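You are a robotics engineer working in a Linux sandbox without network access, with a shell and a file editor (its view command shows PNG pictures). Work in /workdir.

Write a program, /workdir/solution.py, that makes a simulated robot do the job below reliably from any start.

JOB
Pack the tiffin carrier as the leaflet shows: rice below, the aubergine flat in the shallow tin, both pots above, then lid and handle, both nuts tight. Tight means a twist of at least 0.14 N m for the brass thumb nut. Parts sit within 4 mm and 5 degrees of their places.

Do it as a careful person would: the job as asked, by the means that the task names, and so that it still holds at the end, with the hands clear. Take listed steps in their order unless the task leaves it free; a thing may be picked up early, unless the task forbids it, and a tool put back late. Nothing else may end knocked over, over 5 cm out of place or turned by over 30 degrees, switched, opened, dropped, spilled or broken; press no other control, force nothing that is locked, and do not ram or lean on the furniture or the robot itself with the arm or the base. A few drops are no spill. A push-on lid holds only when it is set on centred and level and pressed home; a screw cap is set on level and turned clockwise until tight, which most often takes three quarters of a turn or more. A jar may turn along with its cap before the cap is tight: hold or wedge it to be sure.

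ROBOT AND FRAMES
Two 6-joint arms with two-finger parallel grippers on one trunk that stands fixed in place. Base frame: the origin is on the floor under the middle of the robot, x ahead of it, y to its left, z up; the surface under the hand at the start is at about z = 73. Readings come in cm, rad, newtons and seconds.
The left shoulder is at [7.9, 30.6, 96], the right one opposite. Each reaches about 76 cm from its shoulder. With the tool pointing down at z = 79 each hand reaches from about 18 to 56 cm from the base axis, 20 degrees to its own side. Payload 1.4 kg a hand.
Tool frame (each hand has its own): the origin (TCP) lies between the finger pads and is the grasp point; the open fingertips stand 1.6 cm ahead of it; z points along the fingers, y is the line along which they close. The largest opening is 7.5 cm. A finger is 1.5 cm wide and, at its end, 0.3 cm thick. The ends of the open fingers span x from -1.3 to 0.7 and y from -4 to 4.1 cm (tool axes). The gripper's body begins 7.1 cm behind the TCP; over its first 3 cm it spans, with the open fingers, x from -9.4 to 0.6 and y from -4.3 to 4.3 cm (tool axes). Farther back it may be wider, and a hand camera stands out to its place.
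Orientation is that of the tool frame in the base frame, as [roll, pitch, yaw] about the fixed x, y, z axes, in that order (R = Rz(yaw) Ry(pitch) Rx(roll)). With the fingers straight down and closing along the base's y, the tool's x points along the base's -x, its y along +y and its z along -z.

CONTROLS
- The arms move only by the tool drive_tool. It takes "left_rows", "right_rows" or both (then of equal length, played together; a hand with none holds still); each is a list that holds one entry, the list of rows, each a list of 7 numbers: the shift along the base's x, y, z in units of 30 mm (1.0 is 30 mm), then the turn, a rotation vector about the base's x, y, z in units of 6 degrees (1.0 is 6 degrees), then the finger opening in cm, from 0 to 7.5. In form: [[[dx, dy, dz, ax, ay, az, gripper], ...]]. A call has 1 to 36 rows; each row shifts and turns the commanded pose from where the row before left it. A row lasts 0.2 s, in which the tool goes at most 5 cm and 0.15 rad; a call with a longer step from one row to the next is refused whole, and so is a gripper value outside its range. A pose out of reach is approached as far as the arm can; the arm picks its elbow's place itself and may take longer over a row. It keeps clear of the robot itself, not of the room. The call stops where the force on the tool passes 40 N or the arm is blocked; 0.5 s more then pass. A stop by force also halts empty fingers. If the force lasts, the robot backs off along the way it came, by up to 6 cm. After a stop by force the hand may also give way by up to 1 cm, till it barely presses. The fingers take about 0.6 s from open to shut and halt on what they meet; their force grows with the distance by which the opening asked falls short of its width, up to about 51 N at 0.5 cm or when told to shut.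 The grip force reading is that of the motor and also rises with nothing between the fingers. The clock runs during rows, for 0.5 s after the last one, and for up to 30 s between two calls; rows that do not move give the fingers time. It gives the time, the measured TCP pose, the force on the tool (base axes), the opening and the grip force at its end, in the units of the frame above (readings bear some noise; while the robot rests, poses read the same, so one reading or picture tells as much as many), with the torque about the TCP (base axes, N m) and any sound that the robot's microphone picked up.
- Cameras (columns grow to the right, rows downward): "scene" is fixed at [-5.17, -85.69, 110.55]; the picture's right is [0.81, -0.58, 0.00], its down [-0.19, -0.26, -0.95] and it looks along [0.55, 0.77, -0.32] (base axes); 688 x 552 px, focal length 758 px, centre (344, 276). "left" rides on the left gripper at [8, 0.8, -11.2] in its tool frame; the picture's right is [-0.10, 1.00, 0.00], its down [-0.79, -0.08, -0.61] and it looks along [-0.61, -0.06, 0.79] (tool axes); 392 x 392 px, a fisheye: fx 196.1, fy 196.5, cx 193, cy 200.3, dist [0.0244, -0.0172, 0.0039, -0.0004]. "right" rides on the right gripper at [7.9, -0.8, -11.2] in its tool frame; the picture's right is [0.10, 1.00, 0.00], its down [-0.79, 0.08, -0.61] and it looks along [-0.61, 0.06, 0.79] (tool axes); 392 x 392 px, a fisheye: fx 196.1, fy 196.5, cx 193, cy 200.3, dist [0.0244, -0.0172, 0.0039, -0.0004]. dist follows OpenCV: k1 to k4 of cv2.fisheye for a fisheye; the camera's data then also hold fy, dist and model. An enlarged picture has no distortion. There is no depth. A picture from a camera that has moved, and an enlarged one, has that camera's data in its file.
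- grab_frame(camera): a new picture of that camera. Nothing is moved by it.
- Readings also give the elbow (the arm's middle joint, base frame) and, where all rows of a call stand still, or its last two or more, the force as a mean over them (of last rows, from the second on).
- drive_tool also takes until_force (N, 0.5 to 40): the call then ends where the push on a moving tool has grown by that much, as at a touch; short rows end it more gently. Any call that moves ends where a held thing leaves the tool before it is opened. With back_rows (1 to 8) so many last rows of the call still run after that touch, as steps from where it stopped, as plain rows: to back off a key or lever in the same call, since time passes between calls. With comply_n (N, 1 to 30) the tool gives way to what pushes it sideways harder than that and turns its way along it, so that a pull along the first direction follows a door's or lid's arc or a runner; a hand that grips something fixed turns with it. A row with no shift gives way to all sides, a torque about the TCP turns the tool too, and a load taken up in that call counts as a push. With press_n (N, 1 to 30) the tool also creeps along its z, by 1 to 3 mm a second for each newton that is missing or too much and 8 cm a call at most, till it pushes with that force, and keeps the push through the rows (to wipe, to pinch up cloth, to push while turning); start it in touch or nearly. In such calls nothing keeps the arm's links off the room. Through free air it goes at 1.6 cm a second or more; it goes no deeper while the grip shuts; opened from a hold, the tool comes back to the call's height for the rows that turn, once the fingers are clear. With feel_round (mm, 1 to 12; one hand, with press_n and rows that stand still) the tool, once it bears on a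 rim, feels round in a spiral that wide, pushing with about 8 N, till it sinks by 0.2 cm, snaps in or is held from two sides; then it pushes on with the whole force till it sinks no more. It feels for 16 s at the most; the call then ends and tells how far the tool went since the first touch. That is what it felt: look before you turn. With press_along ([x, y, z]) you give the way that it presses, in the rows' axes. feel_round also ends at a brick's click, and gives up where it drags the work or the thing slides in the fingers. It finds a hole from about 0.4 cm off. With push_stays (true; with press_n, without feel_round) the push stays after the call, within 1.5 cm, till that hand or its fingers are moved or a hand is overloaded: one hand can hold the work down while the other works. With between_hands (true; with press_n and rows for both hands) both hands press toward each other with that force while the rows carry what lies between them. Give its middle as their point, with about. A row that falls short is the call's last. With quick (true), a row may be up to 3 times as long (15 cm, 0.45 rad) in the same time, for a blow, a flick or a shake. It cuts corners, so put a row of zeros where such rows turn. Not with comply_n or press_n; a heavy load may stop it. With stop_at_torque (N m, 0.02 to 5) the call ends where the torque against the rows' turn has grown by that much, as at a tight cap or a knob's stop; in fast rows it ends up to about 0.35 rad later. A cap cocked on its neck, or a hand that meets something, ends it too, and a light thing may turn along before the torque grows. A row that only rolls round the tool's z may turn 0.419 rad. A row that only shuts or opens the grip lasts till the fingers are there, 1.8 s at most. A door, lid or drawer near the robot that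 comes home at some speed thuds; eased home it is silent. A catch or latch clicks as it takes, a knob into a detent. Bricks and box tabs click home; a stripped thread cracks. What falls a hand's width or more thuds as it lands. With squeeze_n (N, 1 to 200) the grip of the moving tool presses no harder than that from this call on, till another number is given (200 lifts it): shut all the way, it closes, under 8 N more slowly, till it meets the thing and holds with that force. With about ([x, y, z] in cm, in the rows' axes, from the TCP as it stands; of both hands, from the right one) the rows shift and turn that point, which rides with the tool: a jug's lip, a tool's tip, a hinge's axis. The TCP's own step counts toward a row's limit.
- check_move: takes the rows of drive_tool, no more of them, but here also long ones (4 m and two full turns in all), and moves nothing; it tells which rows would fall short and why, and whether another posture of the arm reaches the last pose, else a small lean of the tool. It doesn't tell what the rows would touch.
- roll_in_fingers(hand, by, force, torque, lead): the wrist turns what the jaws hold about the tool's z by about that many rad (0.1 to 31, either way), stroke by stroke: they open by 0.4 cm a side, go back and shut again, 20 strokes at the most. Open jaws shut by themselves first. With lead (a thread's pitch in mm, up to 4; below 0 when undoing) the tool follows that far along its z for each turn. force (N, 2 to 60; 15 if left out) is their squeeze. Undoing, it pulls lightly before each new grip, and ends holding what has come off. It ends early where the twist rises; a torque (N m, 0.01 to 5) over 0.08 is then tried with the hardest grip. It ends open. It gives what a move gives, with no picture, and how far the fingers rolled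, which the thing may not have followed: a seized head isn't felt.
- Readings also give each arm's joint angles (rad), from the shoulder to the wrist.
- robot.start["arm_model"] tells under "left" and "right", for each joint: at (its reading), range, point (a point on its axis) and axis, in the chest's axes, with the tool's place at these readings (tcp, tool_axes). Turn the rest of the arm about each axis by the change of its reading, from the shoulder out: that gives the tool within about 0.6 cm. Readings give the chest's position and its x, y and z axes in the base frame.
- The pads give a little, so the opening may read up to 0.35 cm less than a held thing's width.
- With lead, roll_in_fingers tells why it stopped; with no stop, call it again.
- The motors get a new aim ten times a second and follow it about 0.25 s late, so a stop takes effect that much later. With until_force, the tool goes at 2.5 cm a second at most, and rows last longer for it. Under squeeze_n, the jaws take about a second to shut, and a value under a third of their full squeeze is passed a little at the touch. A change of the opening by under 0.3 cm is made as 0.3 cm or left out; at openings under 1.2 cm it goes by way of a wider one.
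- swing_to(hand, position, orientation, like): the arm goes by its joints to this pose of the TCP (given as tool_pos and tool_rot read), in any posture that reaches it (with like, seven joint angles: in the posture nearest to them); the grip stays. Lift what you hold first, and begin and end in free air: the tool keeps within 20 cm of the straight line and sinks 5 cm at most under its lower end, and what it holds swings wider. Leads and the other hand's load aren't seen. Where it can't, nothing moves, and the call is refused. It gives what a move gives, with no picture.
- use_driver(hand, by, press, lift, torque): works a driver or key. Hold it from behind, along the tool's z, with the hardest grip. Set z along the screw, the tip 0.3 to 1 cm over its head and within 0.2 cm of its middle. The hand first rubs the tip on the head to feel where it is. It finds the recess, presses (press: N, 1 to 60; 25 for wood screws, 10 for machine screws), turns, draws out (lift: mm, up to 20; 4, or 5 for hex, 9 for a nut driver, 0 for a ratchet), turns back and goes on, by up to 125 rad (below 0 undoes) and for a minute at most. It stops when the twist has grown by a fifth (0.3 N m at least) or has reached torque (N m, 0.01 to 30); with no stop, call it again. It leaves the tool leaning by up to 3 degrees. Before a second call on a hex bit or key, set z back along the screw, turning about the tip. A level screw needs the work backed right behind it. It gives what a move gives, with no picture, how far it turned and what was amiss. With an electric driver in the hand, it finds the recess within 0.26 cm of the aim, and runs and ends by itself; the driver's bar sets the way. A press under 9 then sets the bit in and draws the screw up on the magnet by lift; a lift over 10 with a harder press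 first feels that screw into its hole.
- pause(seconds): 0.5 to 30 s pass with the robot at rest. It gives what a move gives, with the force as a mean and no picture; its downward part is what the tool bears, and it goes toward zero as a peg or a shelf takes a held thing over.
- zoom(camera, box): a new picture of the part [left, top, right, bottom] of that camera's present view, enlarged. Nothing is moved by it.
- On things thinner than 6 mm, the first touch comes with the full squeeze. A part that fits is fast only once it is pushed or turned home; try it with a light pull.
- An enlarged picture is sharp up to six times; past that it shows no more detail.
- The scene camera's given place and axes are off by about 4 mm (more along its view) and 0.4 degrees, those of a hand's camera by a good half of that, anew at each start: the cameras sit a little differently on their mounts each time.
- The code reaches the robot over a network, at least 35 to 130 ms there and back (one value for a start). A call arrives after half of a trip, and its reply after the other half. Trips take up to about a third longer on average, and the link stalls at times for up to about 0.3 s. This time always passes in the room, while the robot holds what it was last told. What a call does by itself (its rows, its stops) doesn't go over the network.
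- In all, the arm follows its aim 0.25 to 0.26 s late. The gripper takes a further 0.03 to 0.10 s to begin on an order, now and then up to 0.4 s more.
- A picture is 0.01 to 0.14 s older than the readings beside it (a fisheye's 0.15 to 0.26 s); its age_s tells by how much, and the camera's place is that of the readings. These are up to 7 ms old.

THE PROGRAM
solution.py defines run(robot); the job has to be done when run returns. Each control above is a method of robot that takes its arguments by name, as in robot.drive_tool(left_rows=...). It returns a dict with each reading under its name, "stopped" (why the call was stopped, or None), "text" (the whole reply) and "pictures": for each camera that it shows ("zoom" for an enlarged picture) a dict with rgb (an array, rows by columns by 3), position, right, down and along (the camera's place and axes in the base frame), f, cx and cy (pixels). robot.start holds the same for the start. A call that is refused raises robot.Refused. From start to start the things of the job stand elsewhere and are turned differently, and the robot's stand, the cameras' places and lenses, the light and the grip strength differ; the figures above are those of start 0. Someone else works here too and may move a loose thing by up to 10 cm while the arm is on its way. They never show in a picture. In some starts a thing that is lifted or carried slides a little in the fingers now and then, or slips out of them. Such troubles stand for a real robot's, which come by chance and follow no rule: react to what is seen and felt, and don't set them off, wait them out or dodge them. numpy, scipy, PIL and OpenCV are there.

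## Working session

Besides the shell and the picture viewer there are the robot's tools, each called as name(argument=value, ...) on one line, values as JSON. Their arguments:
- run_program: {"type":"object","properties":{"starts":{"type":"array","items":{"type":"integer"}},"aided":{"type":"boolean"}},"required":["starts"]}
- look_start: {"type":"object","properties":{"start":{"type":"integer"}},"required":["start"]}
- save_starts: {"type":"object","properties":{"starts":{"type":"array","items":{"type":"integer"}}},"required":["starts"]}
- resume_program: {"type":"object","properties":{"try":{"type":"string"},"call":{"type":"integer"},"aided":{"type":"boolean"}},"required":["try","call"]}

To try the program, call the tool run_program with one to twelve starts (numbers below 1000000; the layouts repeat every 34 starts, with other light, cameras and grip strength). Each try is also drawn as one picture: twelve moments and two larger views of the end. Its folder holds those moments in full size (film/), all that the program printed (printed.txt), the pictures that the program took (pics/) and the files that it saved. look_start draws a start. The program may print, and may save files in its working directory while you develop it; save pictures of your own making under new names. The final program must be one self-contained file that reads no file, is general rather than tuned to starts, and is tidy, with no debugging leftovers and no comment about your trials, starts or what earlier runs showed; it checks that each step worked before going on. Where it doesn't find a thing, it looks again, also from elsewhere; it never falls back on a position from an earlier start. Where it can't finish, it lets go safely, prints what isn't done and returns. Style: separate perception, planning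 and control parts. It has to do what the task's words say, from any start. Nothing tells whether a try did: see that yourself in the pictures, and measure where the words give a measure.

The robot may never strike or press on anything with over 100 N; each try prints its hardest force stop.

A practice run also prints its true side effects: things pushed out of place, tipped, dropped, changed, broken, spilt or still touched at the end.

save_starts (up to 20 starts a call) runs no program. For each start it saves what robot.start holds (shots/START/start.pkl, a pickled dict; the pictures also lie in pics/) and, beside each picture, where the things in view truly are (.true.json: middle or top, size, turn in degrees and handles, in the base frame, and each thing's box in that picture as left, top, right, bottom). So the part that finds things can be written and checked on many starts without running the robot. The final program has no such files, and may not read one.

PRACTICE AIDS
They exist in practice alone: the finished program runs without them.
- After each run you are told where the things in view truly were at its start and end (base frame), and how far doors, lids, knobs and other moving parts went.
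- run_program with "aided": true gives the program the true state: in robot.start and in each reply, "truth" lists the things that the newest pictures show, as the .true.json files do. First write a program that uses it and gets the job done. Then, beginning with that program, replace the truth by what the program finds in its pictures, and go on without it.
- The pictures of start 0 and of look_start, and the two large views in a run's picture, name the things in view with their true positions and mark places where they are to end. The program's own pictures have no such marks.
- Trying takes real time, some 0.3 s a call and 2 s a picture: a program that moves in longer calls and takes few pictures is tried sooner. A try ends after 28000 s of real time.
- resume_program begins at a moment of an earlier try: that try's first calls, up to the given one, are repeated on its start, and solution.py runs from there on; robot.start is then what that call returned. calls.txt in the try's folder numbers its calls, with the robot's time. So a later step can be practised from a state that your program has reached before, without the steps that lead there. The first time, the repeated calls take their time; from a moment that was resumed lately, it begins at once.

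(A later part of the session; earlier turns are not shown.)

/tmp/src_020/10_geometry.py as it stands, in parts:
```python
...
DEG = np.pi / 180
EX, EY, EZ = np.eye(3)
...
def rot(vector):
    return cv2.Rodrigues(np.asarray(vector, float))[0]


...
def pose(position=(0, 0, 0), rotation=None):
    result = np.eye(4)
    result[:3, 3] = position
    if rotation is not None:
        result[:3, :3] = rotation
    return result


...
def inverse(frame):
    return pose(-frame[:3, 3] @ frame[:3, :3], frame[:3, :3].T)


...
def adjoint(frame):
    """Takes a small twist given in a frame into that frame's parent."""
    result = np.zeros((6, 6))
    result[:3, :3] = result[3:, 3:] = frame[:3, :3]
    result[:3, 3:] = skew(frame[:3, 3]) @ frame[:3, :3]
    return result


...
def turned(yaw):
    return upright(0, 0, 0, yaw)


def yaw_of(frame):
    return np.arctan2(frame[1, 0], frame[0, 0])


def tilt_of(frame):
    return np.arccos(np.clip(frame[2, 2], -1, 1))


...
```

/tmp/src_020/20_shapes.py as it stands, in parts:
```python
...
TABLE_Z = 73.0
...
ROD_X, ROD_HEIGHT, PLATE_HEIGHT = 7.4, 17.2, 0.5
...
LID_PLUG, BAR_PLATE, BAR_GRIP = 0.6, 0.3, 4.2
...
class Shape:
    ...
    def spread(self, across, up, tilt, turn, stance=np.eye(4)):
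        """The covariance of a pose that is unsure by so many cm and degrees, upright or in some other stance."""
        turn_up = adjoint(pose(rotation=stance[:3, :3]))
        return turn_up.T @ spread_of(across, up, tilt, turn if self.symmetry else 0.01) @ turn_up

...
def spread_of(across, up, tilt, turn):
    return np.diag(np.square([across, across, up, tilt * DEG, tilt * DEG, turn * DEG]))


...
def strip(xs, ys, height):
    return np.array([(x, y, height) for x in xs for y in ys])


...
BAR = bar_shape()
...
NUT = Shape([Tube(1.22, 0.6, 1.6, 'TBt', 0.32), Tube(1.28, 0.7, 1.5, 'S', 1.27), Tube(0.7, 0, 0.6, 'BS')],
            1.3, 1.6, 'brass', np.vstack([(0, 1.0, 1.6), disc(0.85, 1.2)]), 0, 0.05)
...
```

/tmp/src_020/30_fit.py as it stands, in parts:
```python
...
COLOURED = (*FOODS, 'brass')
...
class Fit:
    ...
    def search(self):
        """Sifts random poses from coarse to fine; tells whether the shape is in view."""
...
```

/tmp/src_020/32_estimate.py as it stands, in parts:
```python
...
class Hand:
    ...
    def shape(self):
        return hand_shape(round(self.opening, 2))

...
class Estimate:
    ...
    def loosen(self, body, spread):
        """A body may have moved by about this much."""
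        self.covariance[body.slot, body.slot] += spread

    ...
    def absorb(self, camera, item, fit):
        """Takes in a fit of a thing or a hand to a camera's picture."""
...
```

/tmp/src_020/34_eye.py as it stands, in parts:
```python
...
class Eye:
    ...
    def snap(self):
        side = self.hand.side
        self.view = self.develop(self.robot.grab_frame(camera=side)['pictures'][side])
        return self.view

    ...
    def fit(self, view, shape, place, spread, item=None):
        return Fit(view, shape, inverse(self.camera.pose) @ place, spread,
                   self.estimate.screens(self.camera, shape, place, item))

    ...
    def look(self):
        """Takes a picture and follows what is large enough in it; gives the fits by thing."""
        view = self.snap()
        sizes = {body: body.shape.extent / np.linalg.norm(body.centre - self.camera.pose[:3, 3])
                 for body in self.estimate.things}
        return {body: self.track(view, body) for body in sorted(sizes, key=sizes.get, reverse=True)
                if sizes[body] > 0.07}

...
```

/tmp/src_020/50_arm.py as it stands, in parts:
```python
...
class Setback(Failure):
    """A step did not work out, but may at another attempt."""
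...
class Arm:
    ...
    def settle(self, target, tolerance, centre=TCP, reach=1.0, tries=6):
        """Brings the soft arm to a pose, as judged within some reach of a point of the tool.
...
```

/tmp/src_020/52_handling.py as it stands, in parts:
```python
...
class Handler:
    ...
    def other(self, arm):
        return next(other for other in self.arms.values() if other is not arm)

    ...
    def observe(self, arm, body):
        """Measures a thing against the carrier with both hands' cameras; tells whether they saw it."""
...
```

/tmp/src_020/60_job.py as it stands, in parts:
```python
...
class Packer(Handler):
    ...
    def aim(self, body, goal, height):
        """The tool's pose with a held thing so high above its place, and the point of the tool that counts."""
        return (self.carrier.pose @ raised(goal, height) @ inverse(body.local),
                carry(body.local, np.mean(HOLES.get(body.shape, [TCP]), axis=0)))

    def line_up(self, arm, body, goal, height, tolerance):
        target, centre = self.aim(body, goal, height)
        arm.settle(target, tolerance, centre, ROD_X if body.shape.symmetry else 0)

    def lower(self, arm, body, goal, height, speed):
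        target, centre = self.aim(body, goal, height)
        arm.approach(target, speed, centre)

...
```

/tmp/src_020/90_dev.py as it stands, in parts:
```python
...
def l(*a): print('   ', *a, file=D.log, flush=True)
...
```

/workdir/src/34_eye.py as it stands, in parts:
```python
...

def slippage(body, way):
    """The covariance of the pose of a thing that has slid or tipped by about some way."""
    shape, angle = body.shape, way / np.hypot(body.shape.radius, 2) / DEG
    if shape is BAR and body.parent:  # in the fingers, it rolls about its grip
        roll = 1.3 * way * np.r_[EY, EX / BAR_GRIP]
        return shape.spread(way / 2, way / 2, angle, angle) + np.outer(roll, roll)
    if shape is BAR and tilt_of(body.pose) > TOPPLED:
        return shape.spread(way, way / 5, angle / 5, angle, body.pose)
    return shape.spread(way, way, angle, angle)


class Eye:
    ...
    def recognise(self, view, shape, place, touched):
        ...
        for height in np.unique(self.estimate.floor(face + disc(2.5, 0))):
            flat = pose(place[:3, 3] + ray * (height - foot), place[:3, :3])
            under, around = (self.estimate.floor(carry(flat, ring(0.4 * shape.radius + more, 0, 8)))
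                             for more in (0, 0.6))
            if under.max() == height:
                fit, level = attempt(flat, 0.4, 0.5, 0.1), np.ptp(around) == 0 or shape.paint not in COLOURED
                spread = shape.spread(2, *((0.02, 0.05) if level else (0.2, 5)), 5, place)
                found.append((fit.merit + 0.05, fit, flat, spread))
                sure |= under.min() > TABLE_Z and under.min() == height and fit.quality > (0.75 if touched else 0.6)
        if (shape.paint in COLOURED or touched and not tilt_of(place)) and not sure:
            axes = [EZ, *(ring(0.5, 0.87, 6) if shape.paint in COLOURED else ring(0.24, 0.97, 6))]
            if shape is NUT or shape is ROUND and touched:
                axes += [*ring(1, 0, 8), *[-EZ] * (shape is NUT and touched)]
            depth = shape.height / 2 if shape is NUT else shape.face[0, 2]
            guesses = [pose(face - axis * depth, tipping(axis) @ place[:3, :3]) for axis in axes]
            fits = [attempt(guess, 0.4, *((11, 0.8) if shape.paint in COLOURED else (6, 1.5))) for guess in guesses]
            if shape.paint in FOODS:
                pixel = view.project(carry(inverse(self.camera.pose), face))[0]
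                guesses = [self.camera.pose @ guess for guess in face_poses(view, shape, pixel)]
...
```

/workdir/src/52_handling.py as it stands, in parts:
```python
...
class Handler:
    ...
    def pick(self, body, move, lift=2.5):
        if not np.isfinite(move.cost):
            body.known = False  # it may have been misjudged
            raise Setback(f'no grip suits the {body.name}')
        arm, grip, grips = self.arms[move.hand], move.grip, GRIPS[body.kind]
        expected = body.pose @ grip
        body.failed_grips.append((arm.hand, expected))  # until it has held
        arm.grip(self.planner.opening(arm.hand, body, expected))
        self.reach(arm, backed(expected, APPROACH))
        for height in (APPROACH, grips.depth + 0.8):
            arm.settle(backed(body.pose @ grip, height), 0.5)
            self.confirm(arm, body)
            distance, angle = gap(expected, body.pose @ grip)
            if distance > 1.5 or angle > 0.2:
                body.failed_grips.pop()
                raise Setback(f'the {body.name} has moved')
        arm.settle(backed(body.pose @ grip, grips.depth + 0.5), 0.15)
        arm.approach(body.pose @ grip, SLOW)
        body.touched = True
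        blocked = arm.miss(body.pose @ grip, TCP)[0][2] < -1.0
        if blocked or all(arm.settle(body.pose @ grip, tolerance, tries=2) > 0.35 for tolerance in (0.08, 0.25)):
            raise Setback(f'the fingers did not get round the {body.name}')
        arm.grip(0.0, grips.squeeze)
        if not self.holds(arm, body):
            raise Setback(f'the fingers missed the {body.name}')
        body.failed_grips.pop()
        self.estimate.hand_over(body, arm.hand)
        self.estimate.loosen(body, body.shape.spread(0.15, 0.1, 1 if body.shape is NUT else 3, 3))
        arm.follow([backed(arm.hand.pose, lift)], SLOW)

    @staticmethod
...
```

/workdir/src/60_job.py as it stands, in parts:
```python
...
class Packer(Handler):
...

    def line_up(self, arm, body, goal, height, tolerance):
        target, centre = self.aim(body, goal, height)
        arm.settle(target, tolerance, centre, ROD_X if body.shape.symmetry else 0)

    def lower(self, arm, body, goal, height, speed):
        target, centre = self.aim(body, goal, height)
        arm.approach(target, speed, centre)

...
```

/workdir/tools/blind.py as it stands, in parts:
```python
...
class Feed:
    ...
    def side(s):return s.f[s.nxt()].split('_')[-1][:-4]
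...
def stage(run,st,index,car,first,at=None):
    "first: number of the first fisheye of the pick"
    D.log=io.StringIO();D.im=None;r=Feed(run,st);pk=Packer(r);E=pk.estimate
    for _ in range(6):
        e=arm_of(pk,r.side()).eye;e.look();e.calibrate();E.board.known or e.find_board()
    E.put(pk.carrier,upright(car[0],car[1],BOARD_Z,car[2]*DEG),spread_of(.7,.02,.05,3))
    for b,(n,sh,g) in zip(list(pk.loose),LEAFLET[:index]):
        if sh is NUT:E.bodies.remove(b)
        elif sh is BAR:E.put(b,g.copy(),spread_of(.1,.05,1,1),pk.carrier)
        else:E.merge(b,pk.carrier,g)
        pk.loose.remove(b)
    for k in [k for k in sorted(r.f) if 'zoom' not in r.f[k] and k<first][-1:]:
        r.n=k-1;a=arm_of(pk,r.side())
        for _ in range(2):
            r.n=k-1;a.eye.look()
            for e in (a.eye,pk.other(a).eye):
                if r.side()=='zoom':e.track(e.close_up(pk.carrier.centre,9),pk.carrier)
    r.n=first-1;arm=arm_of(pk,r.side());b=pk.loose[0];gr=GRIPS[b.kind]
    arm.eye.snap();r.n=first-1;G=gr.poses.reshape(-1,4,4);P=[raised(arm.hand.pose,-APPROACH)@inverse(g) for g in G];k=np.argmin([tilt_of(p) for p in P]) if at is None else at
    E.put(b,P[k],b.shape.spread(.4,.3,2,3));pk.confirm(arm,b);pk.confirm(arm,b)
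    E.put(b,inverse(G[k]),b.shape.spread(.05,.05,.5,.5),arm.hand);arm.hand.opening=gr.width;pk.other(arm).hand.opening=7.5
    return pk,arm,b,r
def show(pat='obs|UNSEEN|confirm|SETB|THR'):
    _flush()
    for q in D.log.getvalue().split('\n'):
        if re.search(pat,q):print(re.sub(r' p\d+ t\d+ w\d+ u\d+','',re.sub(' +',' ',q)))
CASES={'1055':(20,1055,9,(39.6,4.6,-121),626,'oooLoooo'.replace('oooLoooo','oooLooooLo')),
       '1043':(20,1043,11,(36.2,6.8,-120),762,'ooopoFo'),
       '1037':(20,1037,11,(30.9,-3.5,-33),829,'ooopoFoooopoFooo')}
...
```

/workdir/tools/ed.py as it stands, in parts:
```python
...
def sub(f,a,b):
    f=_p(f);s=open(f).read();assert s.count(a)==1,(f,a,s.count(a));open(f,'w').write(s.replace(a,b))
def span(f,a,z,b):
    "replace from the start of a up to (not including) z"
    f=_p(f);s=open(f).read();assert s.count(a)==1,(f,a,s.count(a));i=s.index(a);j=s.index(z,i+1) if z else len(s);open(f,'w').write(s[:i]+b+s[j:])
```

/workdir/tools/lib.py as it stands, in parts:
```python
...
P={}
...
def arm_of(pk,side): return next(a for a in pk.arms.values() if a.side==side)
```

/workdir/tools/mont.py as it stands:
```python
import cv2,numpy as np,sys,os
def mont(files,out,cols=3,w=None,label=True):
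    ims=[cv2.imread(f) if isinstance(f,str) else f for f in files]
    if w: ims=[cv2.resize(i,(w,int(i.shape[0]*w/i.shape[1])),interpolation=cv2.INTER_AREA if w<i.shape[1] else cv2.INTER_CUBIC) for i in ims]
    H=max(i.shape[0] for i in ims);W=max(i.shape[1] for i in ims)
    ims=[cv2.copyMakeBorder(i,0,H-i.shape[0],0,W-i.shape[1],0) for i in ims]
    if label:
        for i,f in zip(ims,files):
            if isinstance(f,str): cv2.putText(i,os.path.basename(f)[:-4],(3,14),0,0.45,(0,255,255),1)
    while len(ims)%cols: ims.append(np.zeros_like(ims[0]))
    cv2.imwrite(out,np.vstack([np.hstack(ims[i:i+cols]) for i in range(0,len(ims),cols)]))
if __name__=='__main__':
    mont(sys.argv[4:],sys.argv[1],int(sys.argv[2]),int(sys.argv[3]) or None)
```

```bash
cd /workdir/tools; python3 mont.py /workdir/pics/m.jpg 5 330 /tmp/dbg/{623,637,638,650,651,656,657,669,670,689}.jpg
```

```text
(no output)
```

View /workdir/pics/m.jpg

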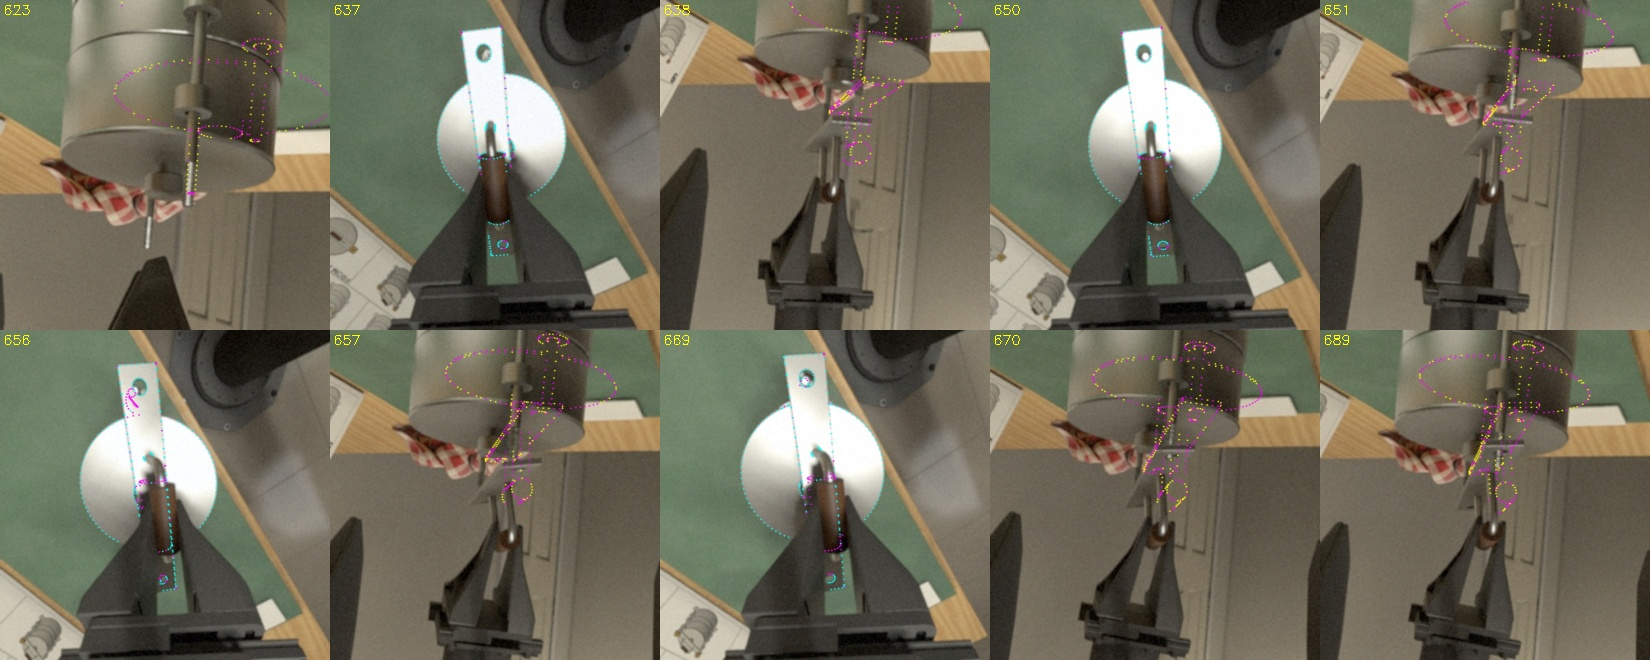

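```bash
cd /workdir/tools; cat > _a.py <<'E'
from blind import *
for c in ('1055','1043','1037'):
    *a,ops=CASES[c];car=a[3]
    for it in range(3):
        a[3]=car;pk,arm,b,r=stage(*a)
        if r.side()!=arm.side:pk.other(arm).eye.look()
        n=r.n;arm.eye.snap();r.n=n;pk.observe(arm,b);P=pk.carrier.pose
        car=(round(P[0,3],1),round(P[1,3],1),round(yaw_of(P)/DEG,1));print(c,car)
    show('obs|UNSEEN| p[678]')
E
timeout 300 python3 _a.py | cut -c1-150
```

```text
1055 (np.float64(40.3), np.float64(4.8), np.float64(-119.0))
1055 (np.float64(40.4), np.float64(6.2), np.float64(-121.2))
1055 (np.float64(40.4), np.float64(6.5), np.float64(-121.2))
 p7 boar 61 hand 87 
 p621 boar 81 fram! 54s73v100p100 
 p622 fram! 37s13v94p100 
 p623 fram! 29v58p100 
 p621 boar 84 fram! 38s10v100p100 
 p622 fram! 34v94p100 
 p623 fram! 27v58p100 
 p626 boar 70s11 fram 78 bar 75 
[c627] confirm bar [48.2 28.2 77.1] t1
 p627 bar 76 
 p629 boar 98 fram 88 bar 76 
[c630] confirm bar [48.2 28.1 77. ] t1
 p630 bar 71 
 p636 boar 67s10 bar 57 fram! 35s30v33p100 
 p637 fram! 31s20v31p100 bar 66 
[c638] obs bar rel [ 0.79 1.09 19.43] ax[-1. -1.7] y-0.3 sd[0.19 0.17 0.11]
 p638 fram! 34v31p100 bar! 28s17v87p0 
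1043 (np.float64(35.9), np.float64(6.7), np.float64(-120.3))
1043 (np.float64(35.7), np.float64(6.7), np.float64(-121.0))
1043 (np.float64(35.5), np.float64(6.7), np.float64(-121.0))
 p7 boar 67 hand 90 
 p760 boar 87 fram 57 bar 57 
 p760 boar 84 fram 57 bar 57 
 p762 boar 60 fram! 30v54p100 nut 70 
[c763] confirm nut [ 25.8 -28.2 75.1] t0
 p763 nut 80 
 p765 boar 60 fram! 33v34p100 nut 69 
[c766] confirm nut [ 25.8 -28.2 75.2] t0
 p766 nut 74 
 p774 boar 66s18 bar 76 fram 72 nut 67 
 p775 fram 56 bar 88s18 nut 80 
[c776] obs nut rel [-7.03 0.16 18.36] ax[-0.6 1.4] y1.1 sd[0.04 0.03 0.02]
 p776 fram 52s17 bar 70s23 nut 51s11 
1037 (np.float64(30.4), np.float64(-4.0), np.float64(-31.3))
1037 (np.float64(30.1), np.float64(-4.2), np.float64(-35.8))
1037 (np.float64(30.2), np.float64(-4.2), np.float64(-31.8))
 p8 boar 78 hand 86 
 p824 boar 62 bar 63 fram 65s17 
 p825 fram 55 
 p826 fram 55s20 
 p824 boar 69 bar 66 fram 81 
 p825 fram 55 
 p826 fram 68 
 p829 boar 82s15 nut 63 
[c830] confirm nut [ 48.1 -38.1 73.1] t35
 p830 ~nut 76v100p94 
 p832 boar 77 nut 79 
[c833] confirm nut [ 48.4 -37.9 73.2] t38
 p833 nut 74 
 p841 boar 78 bar! 41s10v78p78 fram 76s22 nut! 50s14v83p1 
 p842 fram 76 bar 72s20 ~nut 74v84p90 
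[c843] obs nut rel [ 7.61 0.25 18.44] ax[ 28.5 -33.7] y-46.2 sd[0.05 0.04 0.03]
 p843 fram 46 bar 71s13 nut 65 
```

```bash
cd /workdir/tools; sed -i 's/spread_of(.7,.02,.05,3))$/spread_of(1.6,.02,.05,3))/' blind.py; sed -i 's/(39.6,4.6,-121)/(40.2,4.6,-120)/' blind.py; S='obs|UNSEEN|THR| p6' timeout 200 python3 blind.py 1055 | cut -c1-150; diff -rq /workdir/src /tmp/src_020
```

```text
1055
 p621 boar 79 fram! 38s41v100p100 
 p622 fram! 34v94p100 
 p623 fram! 24v59p100 
 p621 boar 83 fram! 42s38v100p100 
 p622 fram! 36s12v94p100 
 p623 fram! 24v59p100 
 p626 boar 69s11 fram 78 bar 75 
[c627] confirm bar [48.2 28.2 77.1] t0
 p627 bar 76 
 p629 boar 98 fram 88 bar 75 
[c630] confirm bar [48.2 28.2 77. ] t1
 p630 bar 73 
 p636 boar 82 bar 56 fram! 38s14v32p100 
 p637 fram! 29s16v32p100 bar 65 
[c638] obs bar rel [ 0.51 0.89 19.39] ax[-0.7 -1.5] y-0.4 sd[0.2 0.18 0.12]
 THR False [[-6.89, 0.94, 19.3], [7.91, 0.84, 19.48]] hand [0. 0. 0.]
 p638 fram! 35v31p98 bar! 29s17v88p0 
 p640 boar 86 bar 50 fram! 24s11v25p100 
 p641 fram! 18s14v25p100 bar 68 
[c642] obs bar rel [ 0.81 0.46 18.9 ] ax[-0.4 0.2] y0.2 sd[0.21 0.19 0.11]
 THR False [[-6.59, 0.43, 18.85], [8.21, 0.49, 18.96]] hand [-0. -0. -0.]
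 p642 fram! 24v40p100 bar! 30v95p0 
 p649 boar 89 bar 52 fram! 28v26p100 
 p650 fram! 18s10v26p100 bar 65 
[c651] obs bar rel [ 0.65 0.39 18.37] ax[-0.3 0.5] y0.3 sd[0.22 0.2 0.11]
 THR False [[-6.75, 0.36, 18.34], [8.05, 0.43, 18.41]] hand [-0. -0. -0.]
 p651 fram! 23v40p100 bar! 24s12v92p0 
 p655 boar 92 bar! 19v72p36 fram! 30s10v44p100 
 p656 fram! 29s19v50p100 bar 64 
[c657] obs bar rel [ 0.87 0.16 17.71] ax[ -0.3 -10.5] y0.1 sd[0.28 0.26 0.13]
 THR False [[-6.53, 0.15, 17.67], [8.27, 0.17, 17.74]] hand [13. -2. 3.]
 p657 fram! 23v49p100 bar! 35s14v90p0 
 p659 boar 87 bar 58 fram 49 
 p660 fram 53 bar 65 
[c661] obs bar rel [-0.1 1. 19.19] ax[ 0.6 -12.8] y-0.1 sd[0.03 0.03 0.07]
 THR False [[-7.5, 1.01, 19.27], [7.3, 0.99, 19.1]] hand [13. -2. 3.]
 p661 fram! 30v34p100 bar! 27v93p0 
 p668 boar 82 bar 58 fram 52 
 p669 fram 52 bar 64 
[c670] obs bar rel [ 0.24 -0.26 17.6 ] ax[ 4.5 -7.3] y1.2 sd[0.03 0.03 0.07]
 THR False [[-7.14, -0.41, 18.17], [7.61, -0.1, 17.03]] hand [13. -2. 3.]
 p670 fram! 29v50p100 bar! 28v96p0 
 p677 boar 85 bar 56 fram 63 
 p678 fram 72 bar 64 
[c679] obs bar rel [ 0.21 -0.29 17.11] ax[ 4.7 -7.2] y1.7 sd[0.02 0.02 0.06]
 THR False [[-7.16, -0.51, 17.7], [7.59, -0.07, 16.52]] hand [13. -2. 3.]
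 p679 fram! 26v47p100 bar! 30v97p0 
 p687 boar 83 bar 58 fram 74 
 p688 fram 76 bar 65 
[c689] obs bar rel [ 0.21 -0.32 16.64] ax[ 5.4 -7.8] y1.9 sd[0.02 0.02 0.06]
 THR False [[-7.15, -0.56, 17.31], [7.58, -0.08, 15.97]] hand [14. -3. 3.]
 p689 fram! 28v46p100 bar! 34v96p0 
```

```bash
cd /workdir/tools; python3 - <<'E'
s=open('blind.py').read()
s=s.replace("""        r.n=k-1;a=arm_of(pk,r.side())
""","""        r.n=k-1;a=arm_of(pk,r.side());v=a.eye.snap();C=pk.carrier
        f=max((a.eye.fit(v,C.shape,pose((x,y,z))@C.pose@turned(w*DEG),C.shape.spread(1,1,3,5)) for x in(-2,0,2) for y in(-2,0,2) for z in(-1.5,0,1.5) for w in(-8,8)),key=lambda f:f.quality)
        l('p6 reg',f.quality,(a.eye.camera.pose@f.pose)[:3,3]);E.absorb(a.eye.camera,C,f)
""")
open('blind.py','w').write(s)
E
S='obs|UNSEEN|THR| p6' timeout 200 python3 blind.py 1055 | cut -c1-150
```

```text
1055
 p6 reg 0.6036549413713828 [41.67 5.47 75.4 ]
 p621 boar 56s26 fram 57 
 p622 fram 58 
 p623 fram! 30s13v55p100 
 p621 boar 64 fram 58 
 p622 fram 59 
 p623 fram! 28v54p100 
 p626 boar 46 bar 74 
[c627] confirm bar [48. 28.1 75.5] t1
 p627 bar 76 
 p629 boar! 42v22p85 bar 75 
[c630] confirm bar [47.9 27.9 75.5] t1
 p630 bar 72 
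 p636 boar 69s18 bar 56 fram 84s20 
 p637 fram 81 bar 66 
[c638] obs bar rel [-0.25 0.36 18.73] ax[-0.5 -2.2] y-0.2 sd[0.03 0.03 0.08]
 THR False [[-7.65, 0.38, 18.67], [7.15, 0.33, 18.79]] hand [0. 0. 0.]
 p638 fram! 34v25p100 bar! 22v96p0 
 p640 boar 84 bar 50 fram 97 
 p641 fram 95 bar 69 
[c642] obs bar rel [ 0.12 -0.04 18.27] ax[-0.2 -0.4] y0.5 sd[0.03 0.02 0.07]
 THR False [[-7.28, -0.1, 18.25], [7.52, 0.02, 18.29]] hand [-0. -0. -0.]
 p642 fram! 26v31p100 bar! 23s9v96p0 
 p649 boar 87 bar 52 fram 97 
 p650 fram 95 bar 65 
[c651] obs bar rel [ 0.13 -0.06 17.75] ax[ 0. -0.2] y0.5 sd[0.03 0.02 0.06]
 THR False [[-7.27, -0.12, 17.75], [7.53, 0.0, 17.74]] hand [-0. -0. 0.]
 p651 fram! 21v33p100 bar! 23s13v90p0 
 p655 boar 80 bar! 23s16v75p37 fram 55 
 p656 fram 60 bar 54 
[c657] obs bar rel [ 0.18 -0.43 17.14] ax[-0.2 -4.1] y1.1 sd[0.03 0.03 0.07]
 THR False [[-7.22, -0.58, 17.11], [7.58, -0.29, 17.18]] hand [ 6. -2. 2.]
 p657 fram! 29s15v47p100 bar! 26v96p0 
 p659 boar 92 bar 50 fram 68 
 p660 fram 69 bar 51 
[c661] obs bar rel [-0.1 0.93 18.79] ax[ 1. -6.] y-0.1 sd[0.03 0.02 0.06]
 THR False [[-7.5, 0.94, 18.91], [7.3, 0.92, 18.66]] hand [ 6. -2. 2.]
 p661 fram! 25v31p100 bar! 23v92p0 
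 p668 boar 87 bar 49 fram 83 
 p669 fram 84 bar 53 
[c670] obs bar rel [ 0.15 -0.32 17.44] ax[ 2.9 -0.2] y1.1 sd[0.03 0.03 0.06]
 THR False [[-7.24, -0.46, 17.81], [7.54, -0.17, 17.06]] hand [ 6. -0. 2.]
 p670 fram! 29v44p100 bar! 27v91p0 
 p677 boar 88 bar 50 fram 85 
 p678 fram 80 bar 49 
[c679] obs bar rel [ 0.14 -0.35 17.02] ax[ 2.9 -0.3] y1.4 sd[0.02 0.02 0.05]
 THR False [[-7.25, -0.53, 17.39], [7.52, -0.17, 16.65]] hand [6. 0. 2.]
 p679 fram! 27v42p100 bar! 32s17v93p3 
 p687 boar 85 bar 54 fram 80 
 p688 fram 73 bar 57 
[c689] obs bar rel [ 0.22 -0.36 16.3 ] ax[ 7.1 -1.6] y1.6 sd[0.02 0.02 0.05]
 THR False [[-7.12, -0.57, 17.2], [7.56, -0.15, 15.39]] hand [ 8. -4. 2.]
 p689 fram! 25v44p100 bar! 28v97p1 
```

```bash
cd /workdir/tools; python3 - <<'E'
s=open('blind.py').read()
a=s.index("    for k in [k for k in sorted(r.f) if 'zoom' not in");b=s.index("    r.n=first-1;arm=arm_of")
s=s[:a]+'''    def reg(e,v):
        C=pk.carrier;cam=e.camera.pose
        f=max((e.fit(v,C.shape,cam@pose(rotation=rot(np.array((x,y,0))*DEG))@inverse(cam)@C.pose,E.spread(C,e.camera)+C.shape.spread(.5,.5,1,3)) for x in(-6,-3,0,3,6) for y in(-6,-3,0,3,6)),key=lambda f:f.quality)
        l('p6 reg',f.quality,(cam@f.pose)[:3,3]);E.absorb(e.camera,C,f)
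    for k in sorted(max(k for k in r.f if sd in r.f[k] and k<first) for sd in('left','right'))[::-1]:
        r.n=k-1;a=arm_of(pk,r.side());reg(a.eye,a.eye.snap())
        for _ in range(2):r.n=k-1;a.eye.look()
'''+s[b:]
s=s.replace("spread_of(1.6,.02,.05,3)","spread_of(.8,.02,.05,3)")
open('blind.py','w').write(s)
E
S='obs|UNSEEN|THR| p[56]' timeout 200 python3 blind.py 1055 | cut -c1-150
```

```text
1055
 p5 hand 90 boar 72 
 p6 reg 0.6059280778245335 [41.68 5.48 75.4 ]
 p621 boar 56s25 fram 58 
 p621 boar 65 fram 57 
 p6 reg 0.472432357082743 [42.39 6.17 77.83]
 p586 boar 70s41 fram! 36s17v100p100 
 p586 boar 79s15 fram! 36s15v100p100 
 p626 boar 43 bar 75 
[c627] confirm bar [47.7 28. 75.7] t1
 p627 bar 76 
 p629 boar 43 bar 76 
[c630] confirm bar [47.6 27.9 75.7] t1
 p630 bar 72 
 p636 boar 70s11 bar 57 fram 85s21 
 p637 fram 82 bar 65 
[c638] obs bar rel [-0.26 0.36 18.74] ax[-0.7 -2.2] y-0.3 sd[0.03 0.03 0.08]
 THR False [[-7.66, 0.4, 18.66], [7.14, 0.33, 18.83]] hand [0. 0. 0.]
 p638 fram! 38s31v52p100 bar! 34v95p1 
 p640 boar 81 bar 50 fram 97 
 p641 fram 94 bar 68 
[c642] obs bar rel [ 0.11 -0.04 18.28] ax[-0.3 -0.5] y0.4 sd[0.03 0.02 0.07]
 THR False [[-7.29, -0.08, 18.23], [7.51, 0.01, 18.32]] hand [ 0. -0. -0.]
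 p642 fram! 30v52p100 bar! 39s27v93p27 
 p649 boar 84 bar 52 fram 98 
 p650 fram 95 bar 66 
[c651] obs bar rel [ 0.11 -0.03 17.71] ax[ 0. -0.1] y0.5 sd[0.03 0.02 0.05]
 THR False [[-7.29, -0.09, 17.71], [7.51, 0.03, 17.7]] hand [-0. -1. -0.]
 p651 fram! 29v51p100 bar 43s35 
 p655 boar 70 bar! 21v72p37 fram 56 
 p656 fram 60 bar 50 
[c657] obs bar rel [ 0.19 -0.43 17.01] ax[-0.2 -1.1] y1.2 sd[0.03 0.03 0.07]
 THR False [[-7.21, -0.59, 16.99], [7.59, -0.28, 17.04]] hand [ 3. -2. 1.]
 p657 fram! 38s13v53p100 bar! 36v96p6 
 p659 boar 88 bar 47 fram 69 
 p660 fram 71 bar 49 
[c661] obs bar rel [-0.14 0.92 18.79] ax[ 0.1 -3.4] y-0.2 sd[0.03 0.02 0.06]
 THR False [[-7.54, 0.94, 18.81], [7.26, 0.89, 18.77]] hand [ 3. -1. 1.]
 p661 fram 43 bar! 34s19v92p20 
 p668 boar 87 bar 49 fram 83 
 p669 fram 85 bar 48 
[c670] obs bar rel [ 0.17 -0.32 17.31] ax[3.6 3. ] y1.2 sd[0.02 0.02 0.06]
 THR False [[-7.22, -0.47, 17.78], [7.55, -0.17, 16.83]] hand [ 2. -1. 1.]
 p670 fram! 41v54p100 bar! 32s20v97p19 
 p677 boar 86 bar 50 fram 83 
 p678 fram 81 bar 46 
[c679] obs bar rel [ 0.16 -0.35 16.9 ] ax[3.6 3.5] y1.3 sd[0.02 0.02 0.05]
 THR False [[-7.23, -0.51, 17.38], [7.54, -0.19, 16.43]] hand [ 2. -1. 1.]
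 p679 fram! 37v54p100 bar! 38s27v97p20 
 p687 boar 81 bar 52 fram 83 
 p688 fram 79 bar 51 
[c689] obs bar rel [ 0.14 -0.39 16.48] ax[4.1 3.8] y1.9 sd[0.02 0.02 0.04]
 THR False [[-7.24, -0.62, 17.02], [7.51, -0.15, 15.93]] hand [ 2. -2. 1.]
 p689 fram! 37v56p100 bar 43s18 
```

```bash
cd /workdir; ls runs | sed 's/_start.*//' | sort | uniq -c | tr '\n' ' '; ls probes; sed -n 1,60p src/10_geometry.py | grep -E "^def|^[A-Z]"; grep -E "^def " src/10_geometry.py | tr '\n' ' '
```

```text
      1 003       1 004       4 005       4 006       4 007       4 008       8 009       8 010       1 011       1 012       1 013       1 014      12 015       2 016      12 017      12 018       4 019      12 020 faults.py
nut1.py
nut2.py
nut3.py
nut4.py
stand.py
tip.py
Lengths are in cm, angles in rad, poses are 4 x 4 matrices in the base frame.
The file has five parts: geometry, the shapes of the things, perception,
DEG = np.pi / 180
EX, EY, EZ = np.eye(3)
def unit(v):
def wrap(angle):
def skew(v):
def rot(vector):
def rotvec(matrix):
def pose(position=(0, 0, 0), rotation=None):
def upright(x, y, z, yaw=0.0):
def inverse(frame):
def unit(v): def wrap(angle): def skew(v): def rot(vector): def rotvec(matrix): def pose(position=(0, 0, 0), rotation=None): def upright(x, y, z, yaw=0.0): def inverse(frame): def carry(frame, points): def twist(vector): def untwist(frame): def adjoint(frame): def raised(frame, height): def turned(yaw): def yaw_of(frame): def tilt_of(frame): def tipping(axis): def levelled(frame, height=0.0): def gap(first, second): def apart(first, second): def between(first, second, share): def ring(radius, height, count): def box(xs, ys, zs, border=()): 
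```

```bash
cd /workdir; for d in runs/01[678]_start*; do awk -v d=$(basename $d) '/INSERT nut/{printf "\n%s %s %s %s:", d, $(NF-2), $(NF-1), $8; on=1} on&&/PRESS/{printf " %s", ($0~/feel/)?"F":"p"} on&&/SETBACK/{printf " SETBACK"; on=0} on&&/DONE/{on=0}' $d/log.txt; done | awk 'NF' | cut -c1-70 | paste - - | column -t -s$'\t' | head -40; grep -h "grip .* 0.0 -> 2\.[2-6]" runs/018_start*/log.txt | awk '{print int($NF/5)*5}' | sort -n | uniq -c | tr '\n' ';'
```

```text
    274 15;     13 20;      1 25;      2 45;      6 50;     12 55;      2 60;bash: column: command not found
```

```bash
cd /workdir; for d in runs/01[678]_start*; do awk -v d=$(basename $d) '/INSERT nut/{printf "\n%s %s %s %s:", d, $(NF-2), $(NF-1), $8; on=1} on&&/PRESS/{printf " %s", ($0~/feel/)?"F":"p"; w=1} on&&w&&/obs nut/{match($0,/\] t[0-9.]+ y/); printf "(%s)", substr($0,RSTART+3,RLENGTH-5); w=0} on&&/SETBACK/{printf " SETBACK"; on=0} on&&/DONE/{on=0}' $d/log.txt; done | awk 'NF' | sed 's/_start/:/' | cut -c1-90 | paste - - | head -40; cat probes/faults.py
```

```text
017:37 hd60 ln10 right: p(2) F(0)	017:37 hd27 ln10 right: p(1) F(0)
017:44 hd45 ln11 right: p(0)	017:44 hd47 ln22 right: p(0)
017:47 hd57 ln11 right: p(6) F(8) p(1) F(0)	017:47 hd143 ln-11 right: SETBACK
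017:48 hd45 ln33 right: p(1) F(0)	017:48 hd43 ln22 right: p(1) F(0)
017:58 hd15 ln11 right: p(0)	017:58 hd46 ln11 right: p(5) F(0)
017:74 hd74 ln10 right: p(7) F(6)	017:74 hd55 ln22 right: p(2) F(22)
017:76 hd-61 ln-11 right: p(3) F(13)	017:85 hd60 ln11 right: p(0)
017:85 hd32 ln21 right: p(2) F(0)	017:86 hd17 ln10 right: p(0)
017:86 hd43 ln11 right: p(0) F(3) p(0) F(2) p(0)	017:90 hd18 ln11 right: p(1) F(3) p(3) F(2) p(4) F(0)
017:90 hd166 ln-30 right: p(0)	017:98 hd15 ln11 right: p(0)
017:98 hd148 ln-11 right: p(0)	018:62 hd75 ln-22 left: p(1) F(1) p(1) F(0)
018:62 hd58 ln10 right: p(3) F(0)	018:70 hd61 ln11 right: p(0)
018:70 hd30 ln10 right: SETBACK	018:70 hd29 ln12 right: p(0) F(3) p(1) F(4) p(0)
018:75 hd68 ln11 right: p(0)	018:75 hd37 ln11 right: p(0)
018:77 hd-140 ln11 right: SETBACK	018:77 hd40 ln11 right: p(1) SETBACK
018:77 hd29 ln11 right: p(0)	018:77 hd164 ln-10 right: p(0) F(0)
018:87 hd30 ln11 right: p(1) F(0)	018:87 hd45 ln10 right: p(0)
018:89 hd61 ln10 right: p(0)	018:89 hd28 ln10 right: p(1) F(0)
018:91 hd44 ln10 right: p(7)	018:91 hd45 ln33 right: p(0)
018:95 hd59 ln11 right: p(0) F(0)	018:95 hd-35 ln22 left: p(2) F(4) p(2) F(0)
018:97 hd-43 ln-0 right: p(0)	018:97 hd-61 ln-10 right: p(5) F(0)
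018:99 hd61 ln11 right: p(0)	018:99 hd32 ln11 right: p(0)
def _tip(robot):
    o = Packer.pack; todo = [38, 52, 75]
    def pack(s, sh, g):
        if sh is BAR and todo:
            b = s.loose[0]; s.search([b], b.centre); pl = s.planner
            if tilt_of(b.pose) > TOPPLED: todo.clear(); return o(s, sh, g)
            a = todo.pop(0); L('PROBE tip', a)
            t = pose(rotation=rot(EX * a * DEG)); t = raised(t, -carry(t, BAR.skin())[:, 2].min())
            sp = np.array([x @ turned(y) for x in pl.parking_spots(b) for y in (0, np.pi)])
            s.shift(b, cheapest(m for h in s.arms for m in pl.setting_down(h, b, sp @ t, pl.pick_costs(h, b))))
            return False
        return o(s, sh, g)
    Packer.pack = pack; _run(robot)
def _lose(robot):
    o = Packer.insert; todo = {DEEP_TIN: pose((3, -3, 0), rot(EZ * .5)), BAR: turned(-.35)}; n = [0]
    def insert(s, a, b, g):
        if b.shape in todo: L('PROBE lose'); s.carrier.local = s.carrier.local @ todo.pop(b.shape)
        return o(s, a, b, g)
    Packer.insert = insert
    p = Packer.screw_down
    def screw_down(s, nut):
        n[0] += 1
        if n[0] == 1: L('PROBE lose'); s.reach(s.nearest(nut.centre), s.planner.rests[s.nearest(nut.centre).hand]); s.carrier.local = s.carrier.local @ turned(.5)
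        return p(s, nut)
    Packer.screw_down = screw_down
    _run(robot)
PROBES = {73: _tip, 5: _tip, 75: _lose, 7: _lose}
```

```bash
cd /workdir; cat > tools/_a.py <<'E'
import glob,re,numpy as np
for f in sorted(glob.glob('/workdir/runs/01[5789]_start*/log.txt')):
    on=False;out=[]
    for q in open(f):
        if 'INSERT handle' in q or 'INSERT bar' in q: on=True;out=[f[14:25].replace('_start',':').strip('/')+' '+q.split()[7]+' '+q.split()[-3]];prev=None
        elif on and 'obs bar' in q and 'TRUE' in q:
            g=re.search(r'rel \[(.*?)\] ax\[(.*?)\] y(\S+).*TRUE \[(.*?)\] t(\S+) y(\S+)',q);e,ax,T=[np.array(g[k].split(),float) for k in(1,2,4)]
            if 17.45<e[2]<18.0: prev=f'd({T[0]-e[0]:.2f},{T[1]-e[1]:.2f},{float(g[6])-float(g[3]):.1f})'
            elif prev: out.append(prev+f'>z{e[2]:.1f}/{T[2]:.1f} t{np.hypot(*ax):.0f}/{g[5]}');prev=None
        elif on and ('DONE' in q or 'SETBACK' in q): on=False;print(' '.join(out),'' if 'DONE' in q else q[-30:-1])
E
python3 tools/_a.py | cut -c1-190
```

```text
015:34 right hd-59 d(-0.14,-0.03,-0.6)>z16.4/16.4 t1/1 
015:35 left hd59 d(0.21,0.01,0.2)>z15.8/15.9 t1/1 
015:49 left hd-32 d(-0.08,-0.06,0.2)>z16.0/16.1 t1/2 
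015:52 right hd60 d(-0.20,-0.03,1.1)>z17.0/17.2 t1/0 
015:62 left hd60  pose is now the measured one
015:62 left hd61 d(0.15,-0.03,0.0)>z16.2/16.1 t3/5 
017:37 left hd-31 d(0.12,-0.04,0.2)>z15.8/15.9 t0/2 
017:44 left hd-121 d(0.00,-0.07,0.2)>z16.0/16.1 t1/2 
017:47 left hd-34 d(0.06,-0.01,0.2)>z15.7/15.9 t1/1 
017:48 left hd-120 d(-0.07,0.00,0.0)>z16.1/16.2 t1/2 
017:58 left hd-90 d(-0.01,-0.13,0.2)>z16.1/16.1 t0/1 
017:62 left hd62  pose is now the measured one
017:74 right hd89 d(0.00,-0.12,-0.1)>z15.8/15.8 t2/1 
017:76 right hd89 d(-0.16,-0.01,0.1)>z15.8/15.9 t1/1 
017:85 right hd-29 d(-0.05,0.03,-0.5)>z16.2/16.2 t2/3 
017:86 right hd-57 d(-0.17,0.10,-0.1)>z16.1/16.1 t0/2 
017:90 right hd152 d(0.18,0.06,0.9)>z16.1/16.1 t1/2 
017:98 left hd-32 
018:62 right hd60 d(0.02,0.03,0.9)>z17.0/17.0 t3/4 d(0.08,0.01,0.1)>z16.2/16.1 t2/2 
018:70 left hd-29 d(-0.20,-0.05,0.5)>z16.1/16.1 t0/1 
018:75 right hd137 d(-0.01,-0.57,-18.3)>z16.1/15.8 t1/13 the handle does not sit right
018:75 right hd-22 d(0.05,-0.07,0.3)>z16.1/16.0 t5/5 d(0.07,-0.01,0.9)>z16.0/16.0 t1/1 
018:77 right hd150 d(0.05,-0.02,0.5)>z16.2/16.3 t6/7 d(-0.01,-0.10,0.1)>z16.3/16.2 t0/0 
018:87 right hd-58 d(-0.09,-0.06,0.2)>z16.2/16.2 t1/0 
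018:89 right hd-29 d(-0.15,-0.01,-1.2)>z16.5/16.4 t5/5 d(-0.10,0.08,-0.8)>z16.4/16.3 t0/1 
018:91 right hd59 d(0.05,-0.06,1.1)>z15.9/15.9 t1/0 
018:95 left hd58 d(0.02,-0.08,1.8)>z16.7/16.6 t5/5 d(0.06,-0.06,0.6)>z16.1/16.0 t0/0 
018:97 right hd151 d(-0.04,0.00,-0.6)>z16.3/16.3 t1/1 
018:99 left hd-29 d(0.15,-0.04,0.0)>z15.5/15.4 t1/1 
```

```bash
cd /workdir/tools; cat ed.py; cat > _e.py <<'E'
from ed import *
sub('34_eye','''def slippage(body, way):
    """The covariance of the pose of a thing that has slid or tipped by about some way."""
    shape, angle = body.shape, way / np.hypot(body.shape.radius, 2) / DEG
    if shape is BAR and body.parent:  # in the fingers, it rolls about its grip
        roll = 1.3 * way * np.r_[EY, EX / BAR_GRIP]
        return shape.spread(way / 2, way / 2, angle, angle) + np.outer(roll, roll)
''','''def pivoting(body, angle):
    """The covariance of the pose of a held thing that has turned between the pads by about so many degrees."""
    pinch, roll = adjoint(inverse(body.local) @ pose(0.7 * EZ))[:, 4], np.r_[BAR_GRIP * EY, EX]
    return (angle * DEG) ** 2 * (np.outer(pinch, pinch) + 3 * np.outer(roll, roll) * (body.shape is BAR))


def slippage(body, way):
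    """The covariance of the pose of a thing that has slid or tipped by about some way."""
    shape, angle = body.shape, way / np.hypot(body.shape.radius, 2) / DEG
    if isinstance(body.parent, Hand):
        slide = way / 2 if shape is BAR else way
        return shape.spread(slide, slide, angle, angle) + pivoting(body, 1.5 * angle)
''')
sub('34_eye','''                sure |= under.min() > TABLE_Z and under.min() == height and fit.quality > (0.75 if touched else 0.6)
        if (shape.paint in COLOURED or touched and not tilt_of(place)) and not sure:
''','''                sure |= under.min() > TABLE_Z and under.min() == height and fit.quality > (0.75 if touched else 0.6)
        if (shape.paint in COLOURED or touched and not tilt_of(place)) and not sure or shape is NUT and touched:
''')
sub('52_handling','''        self.estimate.loosen(body, body.shape.spread(0.15, 0.1, 1 if body.shape is NUT else 3, 3))
''','''        self.estimate.loosen(body, body.shape.spread(0.15, 0.1, 1 if body.shape is NUT else 3, 3)
                             + pivoting(body, 2 + min(tilt_of(body.pose) / DEG / 3, 10)))
''')
span('60_job','    def line_up(','    def lower(','''    def line_up(self, arm, body, goal, height, tolerance):
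        if tilt_of(body.pose) > ASKEW:
            raise Setback(f'the {body.name} hangs askew in the fingers')
        target, centre = self.aim(body, goal, height)
        arm.settle(target, tolerance, centre, ROD_X if body.shape.symmetry else 0)

''')
E
grep -n "def span" -A8 ed.py
```

```text
def _p(f): return '/workdir/'+(f if '.' in f else f'src/{f}.py')
def sub(f,a,b):
    f=_p(f);s=open(f).read();assert s.count(a)==1,(f,a,s.count(a));open(f,'w').write(s.replace(a,b))
def span(f,a,z,b):
    "replace from the start of a up to (not including) z"
    f=_p(f);s=open(f).read();assert s.count(a)==1,(f,a,s.count(a));i=s.index(a);j=s.index(z,i+1) if z else len(s);open(f,'w').write(s[:i]+b+s[j:])
4:def span(f,a,z,b):
5-    "replace from the start of a up to (not including) z"
6-    f=_p(f);s=open(f).read();assert s.count(a)==1,(f,a,s.count(a));i=s.index(a);j=s.index(z,i+1) if z else len(s);open(f,'w').write(s[:i]+b+s[j:])
```

```bash
cd /workdir; for s in 74 76; do awk '/INSERT nut/{on=1} on&&/PRESS|obs nut|release/{print} on&&/DONE/{on=0}' runs/017_start$s/log.txt | tail -7 | sed -E 's/ p[0-9]+ t[0-9]+ w[0-9]+ u[0-9]+//; s/ +/ /g; s/sd\[[^]]*\]//' | cut -c1-150; done; cd tools; W=260 C=6 python3 pm.py 20 1043 0 9999 zoom >/dev/null; grep -n "" ../runs/020_start1043/printed.txt | head; python3 mont.py /workdir/pics/m.jpg 6 280 $(ls ../runs/020_start1043/pics/*zoom.png | awk -F/ '{split($NF,a,"_"); if(a[1]>=780&&a[1]<=812)print}' | head -12)
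```

```text
[c803] obs nut rel [ 7.41 0.05 17.76] ax[-0.3 0.5] y-16.0  TRUE [ 7.34 -0.01 17.77] t2 y62.0 F[36.5, 4.1, 82.8] -65.0 0
 PRESS {} []
[c808] obs nut rel [ 7.44 0.04 17.32] ax[-0.6 1.1] y-16.7  TRUE [ 7.33 -0.11 17.28] t2 y62.0 F[36.5, 4.1, 82.8] -65.0 0
 PRESS {'feel_round': 5} ['rst touch: [0.42, 0.31, -0.97]']
[c812] obs nut rel [ 7.39 -0.41 16.62] ax[ 10. -15.3] y-16.2  TRUE [ 7.21 -0.22 16.83] t22 y68.0 F[36.5, 4.1, 82.8] -65.0 0
[c812] release nut rel [ 7.39 -0.41 16.62] ax[ 10. -15.3] y-16.2  
[c817] obs nut rel [ 7.05 -0.03 16.37] ax[ 5.7 -7.8] y-17.0  TRUE [ 7.07 -0.19 16.41] t0 y66.0 F[36.5, 4.1, 82.8] -65.0 0
[c732] obs nut rel [-7.4 0.1 17.57] ax[-0.6 -0.3] y-15.1  TRUE [-7.47 0.02 17.61] t1 y-56.0 F[37.0, 6.0, 82.8] -90.0 0
 PRESS {} []
[c737] obs nut rel [-7.45 0.03 17.24] ax[4.1 2. ] y-15.2  TRUE [-7.54 0.01 17.21] t3 y-56.0 F[37.0, 6.0, 82.8] -90.0 0
 PRESS {'feel_round': 5} ['st touch: [0.45, -0.21, -0.88]']
[c741] obs nut rel [-7.6 -0.3 16.52] ax[1.9 1.3] y-14.6  TRUE [-7.51 -0.4 16.5 ] t13 y-47.0 F[37.0, 6.0, 82.8] -90.0 0
[c741] release nut rel [-7.6 -0.3 16.52] ax[1.9 1.3] y-14.6  
[c746] obs nut rel [-7.46 -0.31 16.17] ax[3.1 2.6] y-14.5  TRUE [-7.42 -0.32 16.31] t0 y-47.0 F[37.0, 6.0, 82.8] -90.0 0
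1:Trying again: the nut does not sit right
2:Trying again: stopped in row 4 (left hand): the held thing left the tool; the commanded pose is now the measured one
3:Trying again: the nut does not sit right
4:Trying again: the fingers missed the nut
5:Trying again: the nut is not where it was
6:Trying again: no grip suits the nut
7:Trying again: no grip suits the nut
8:Trying again: no grip suits the nut
9:Gave up (no grip suits the nut). Not done: nut.
```

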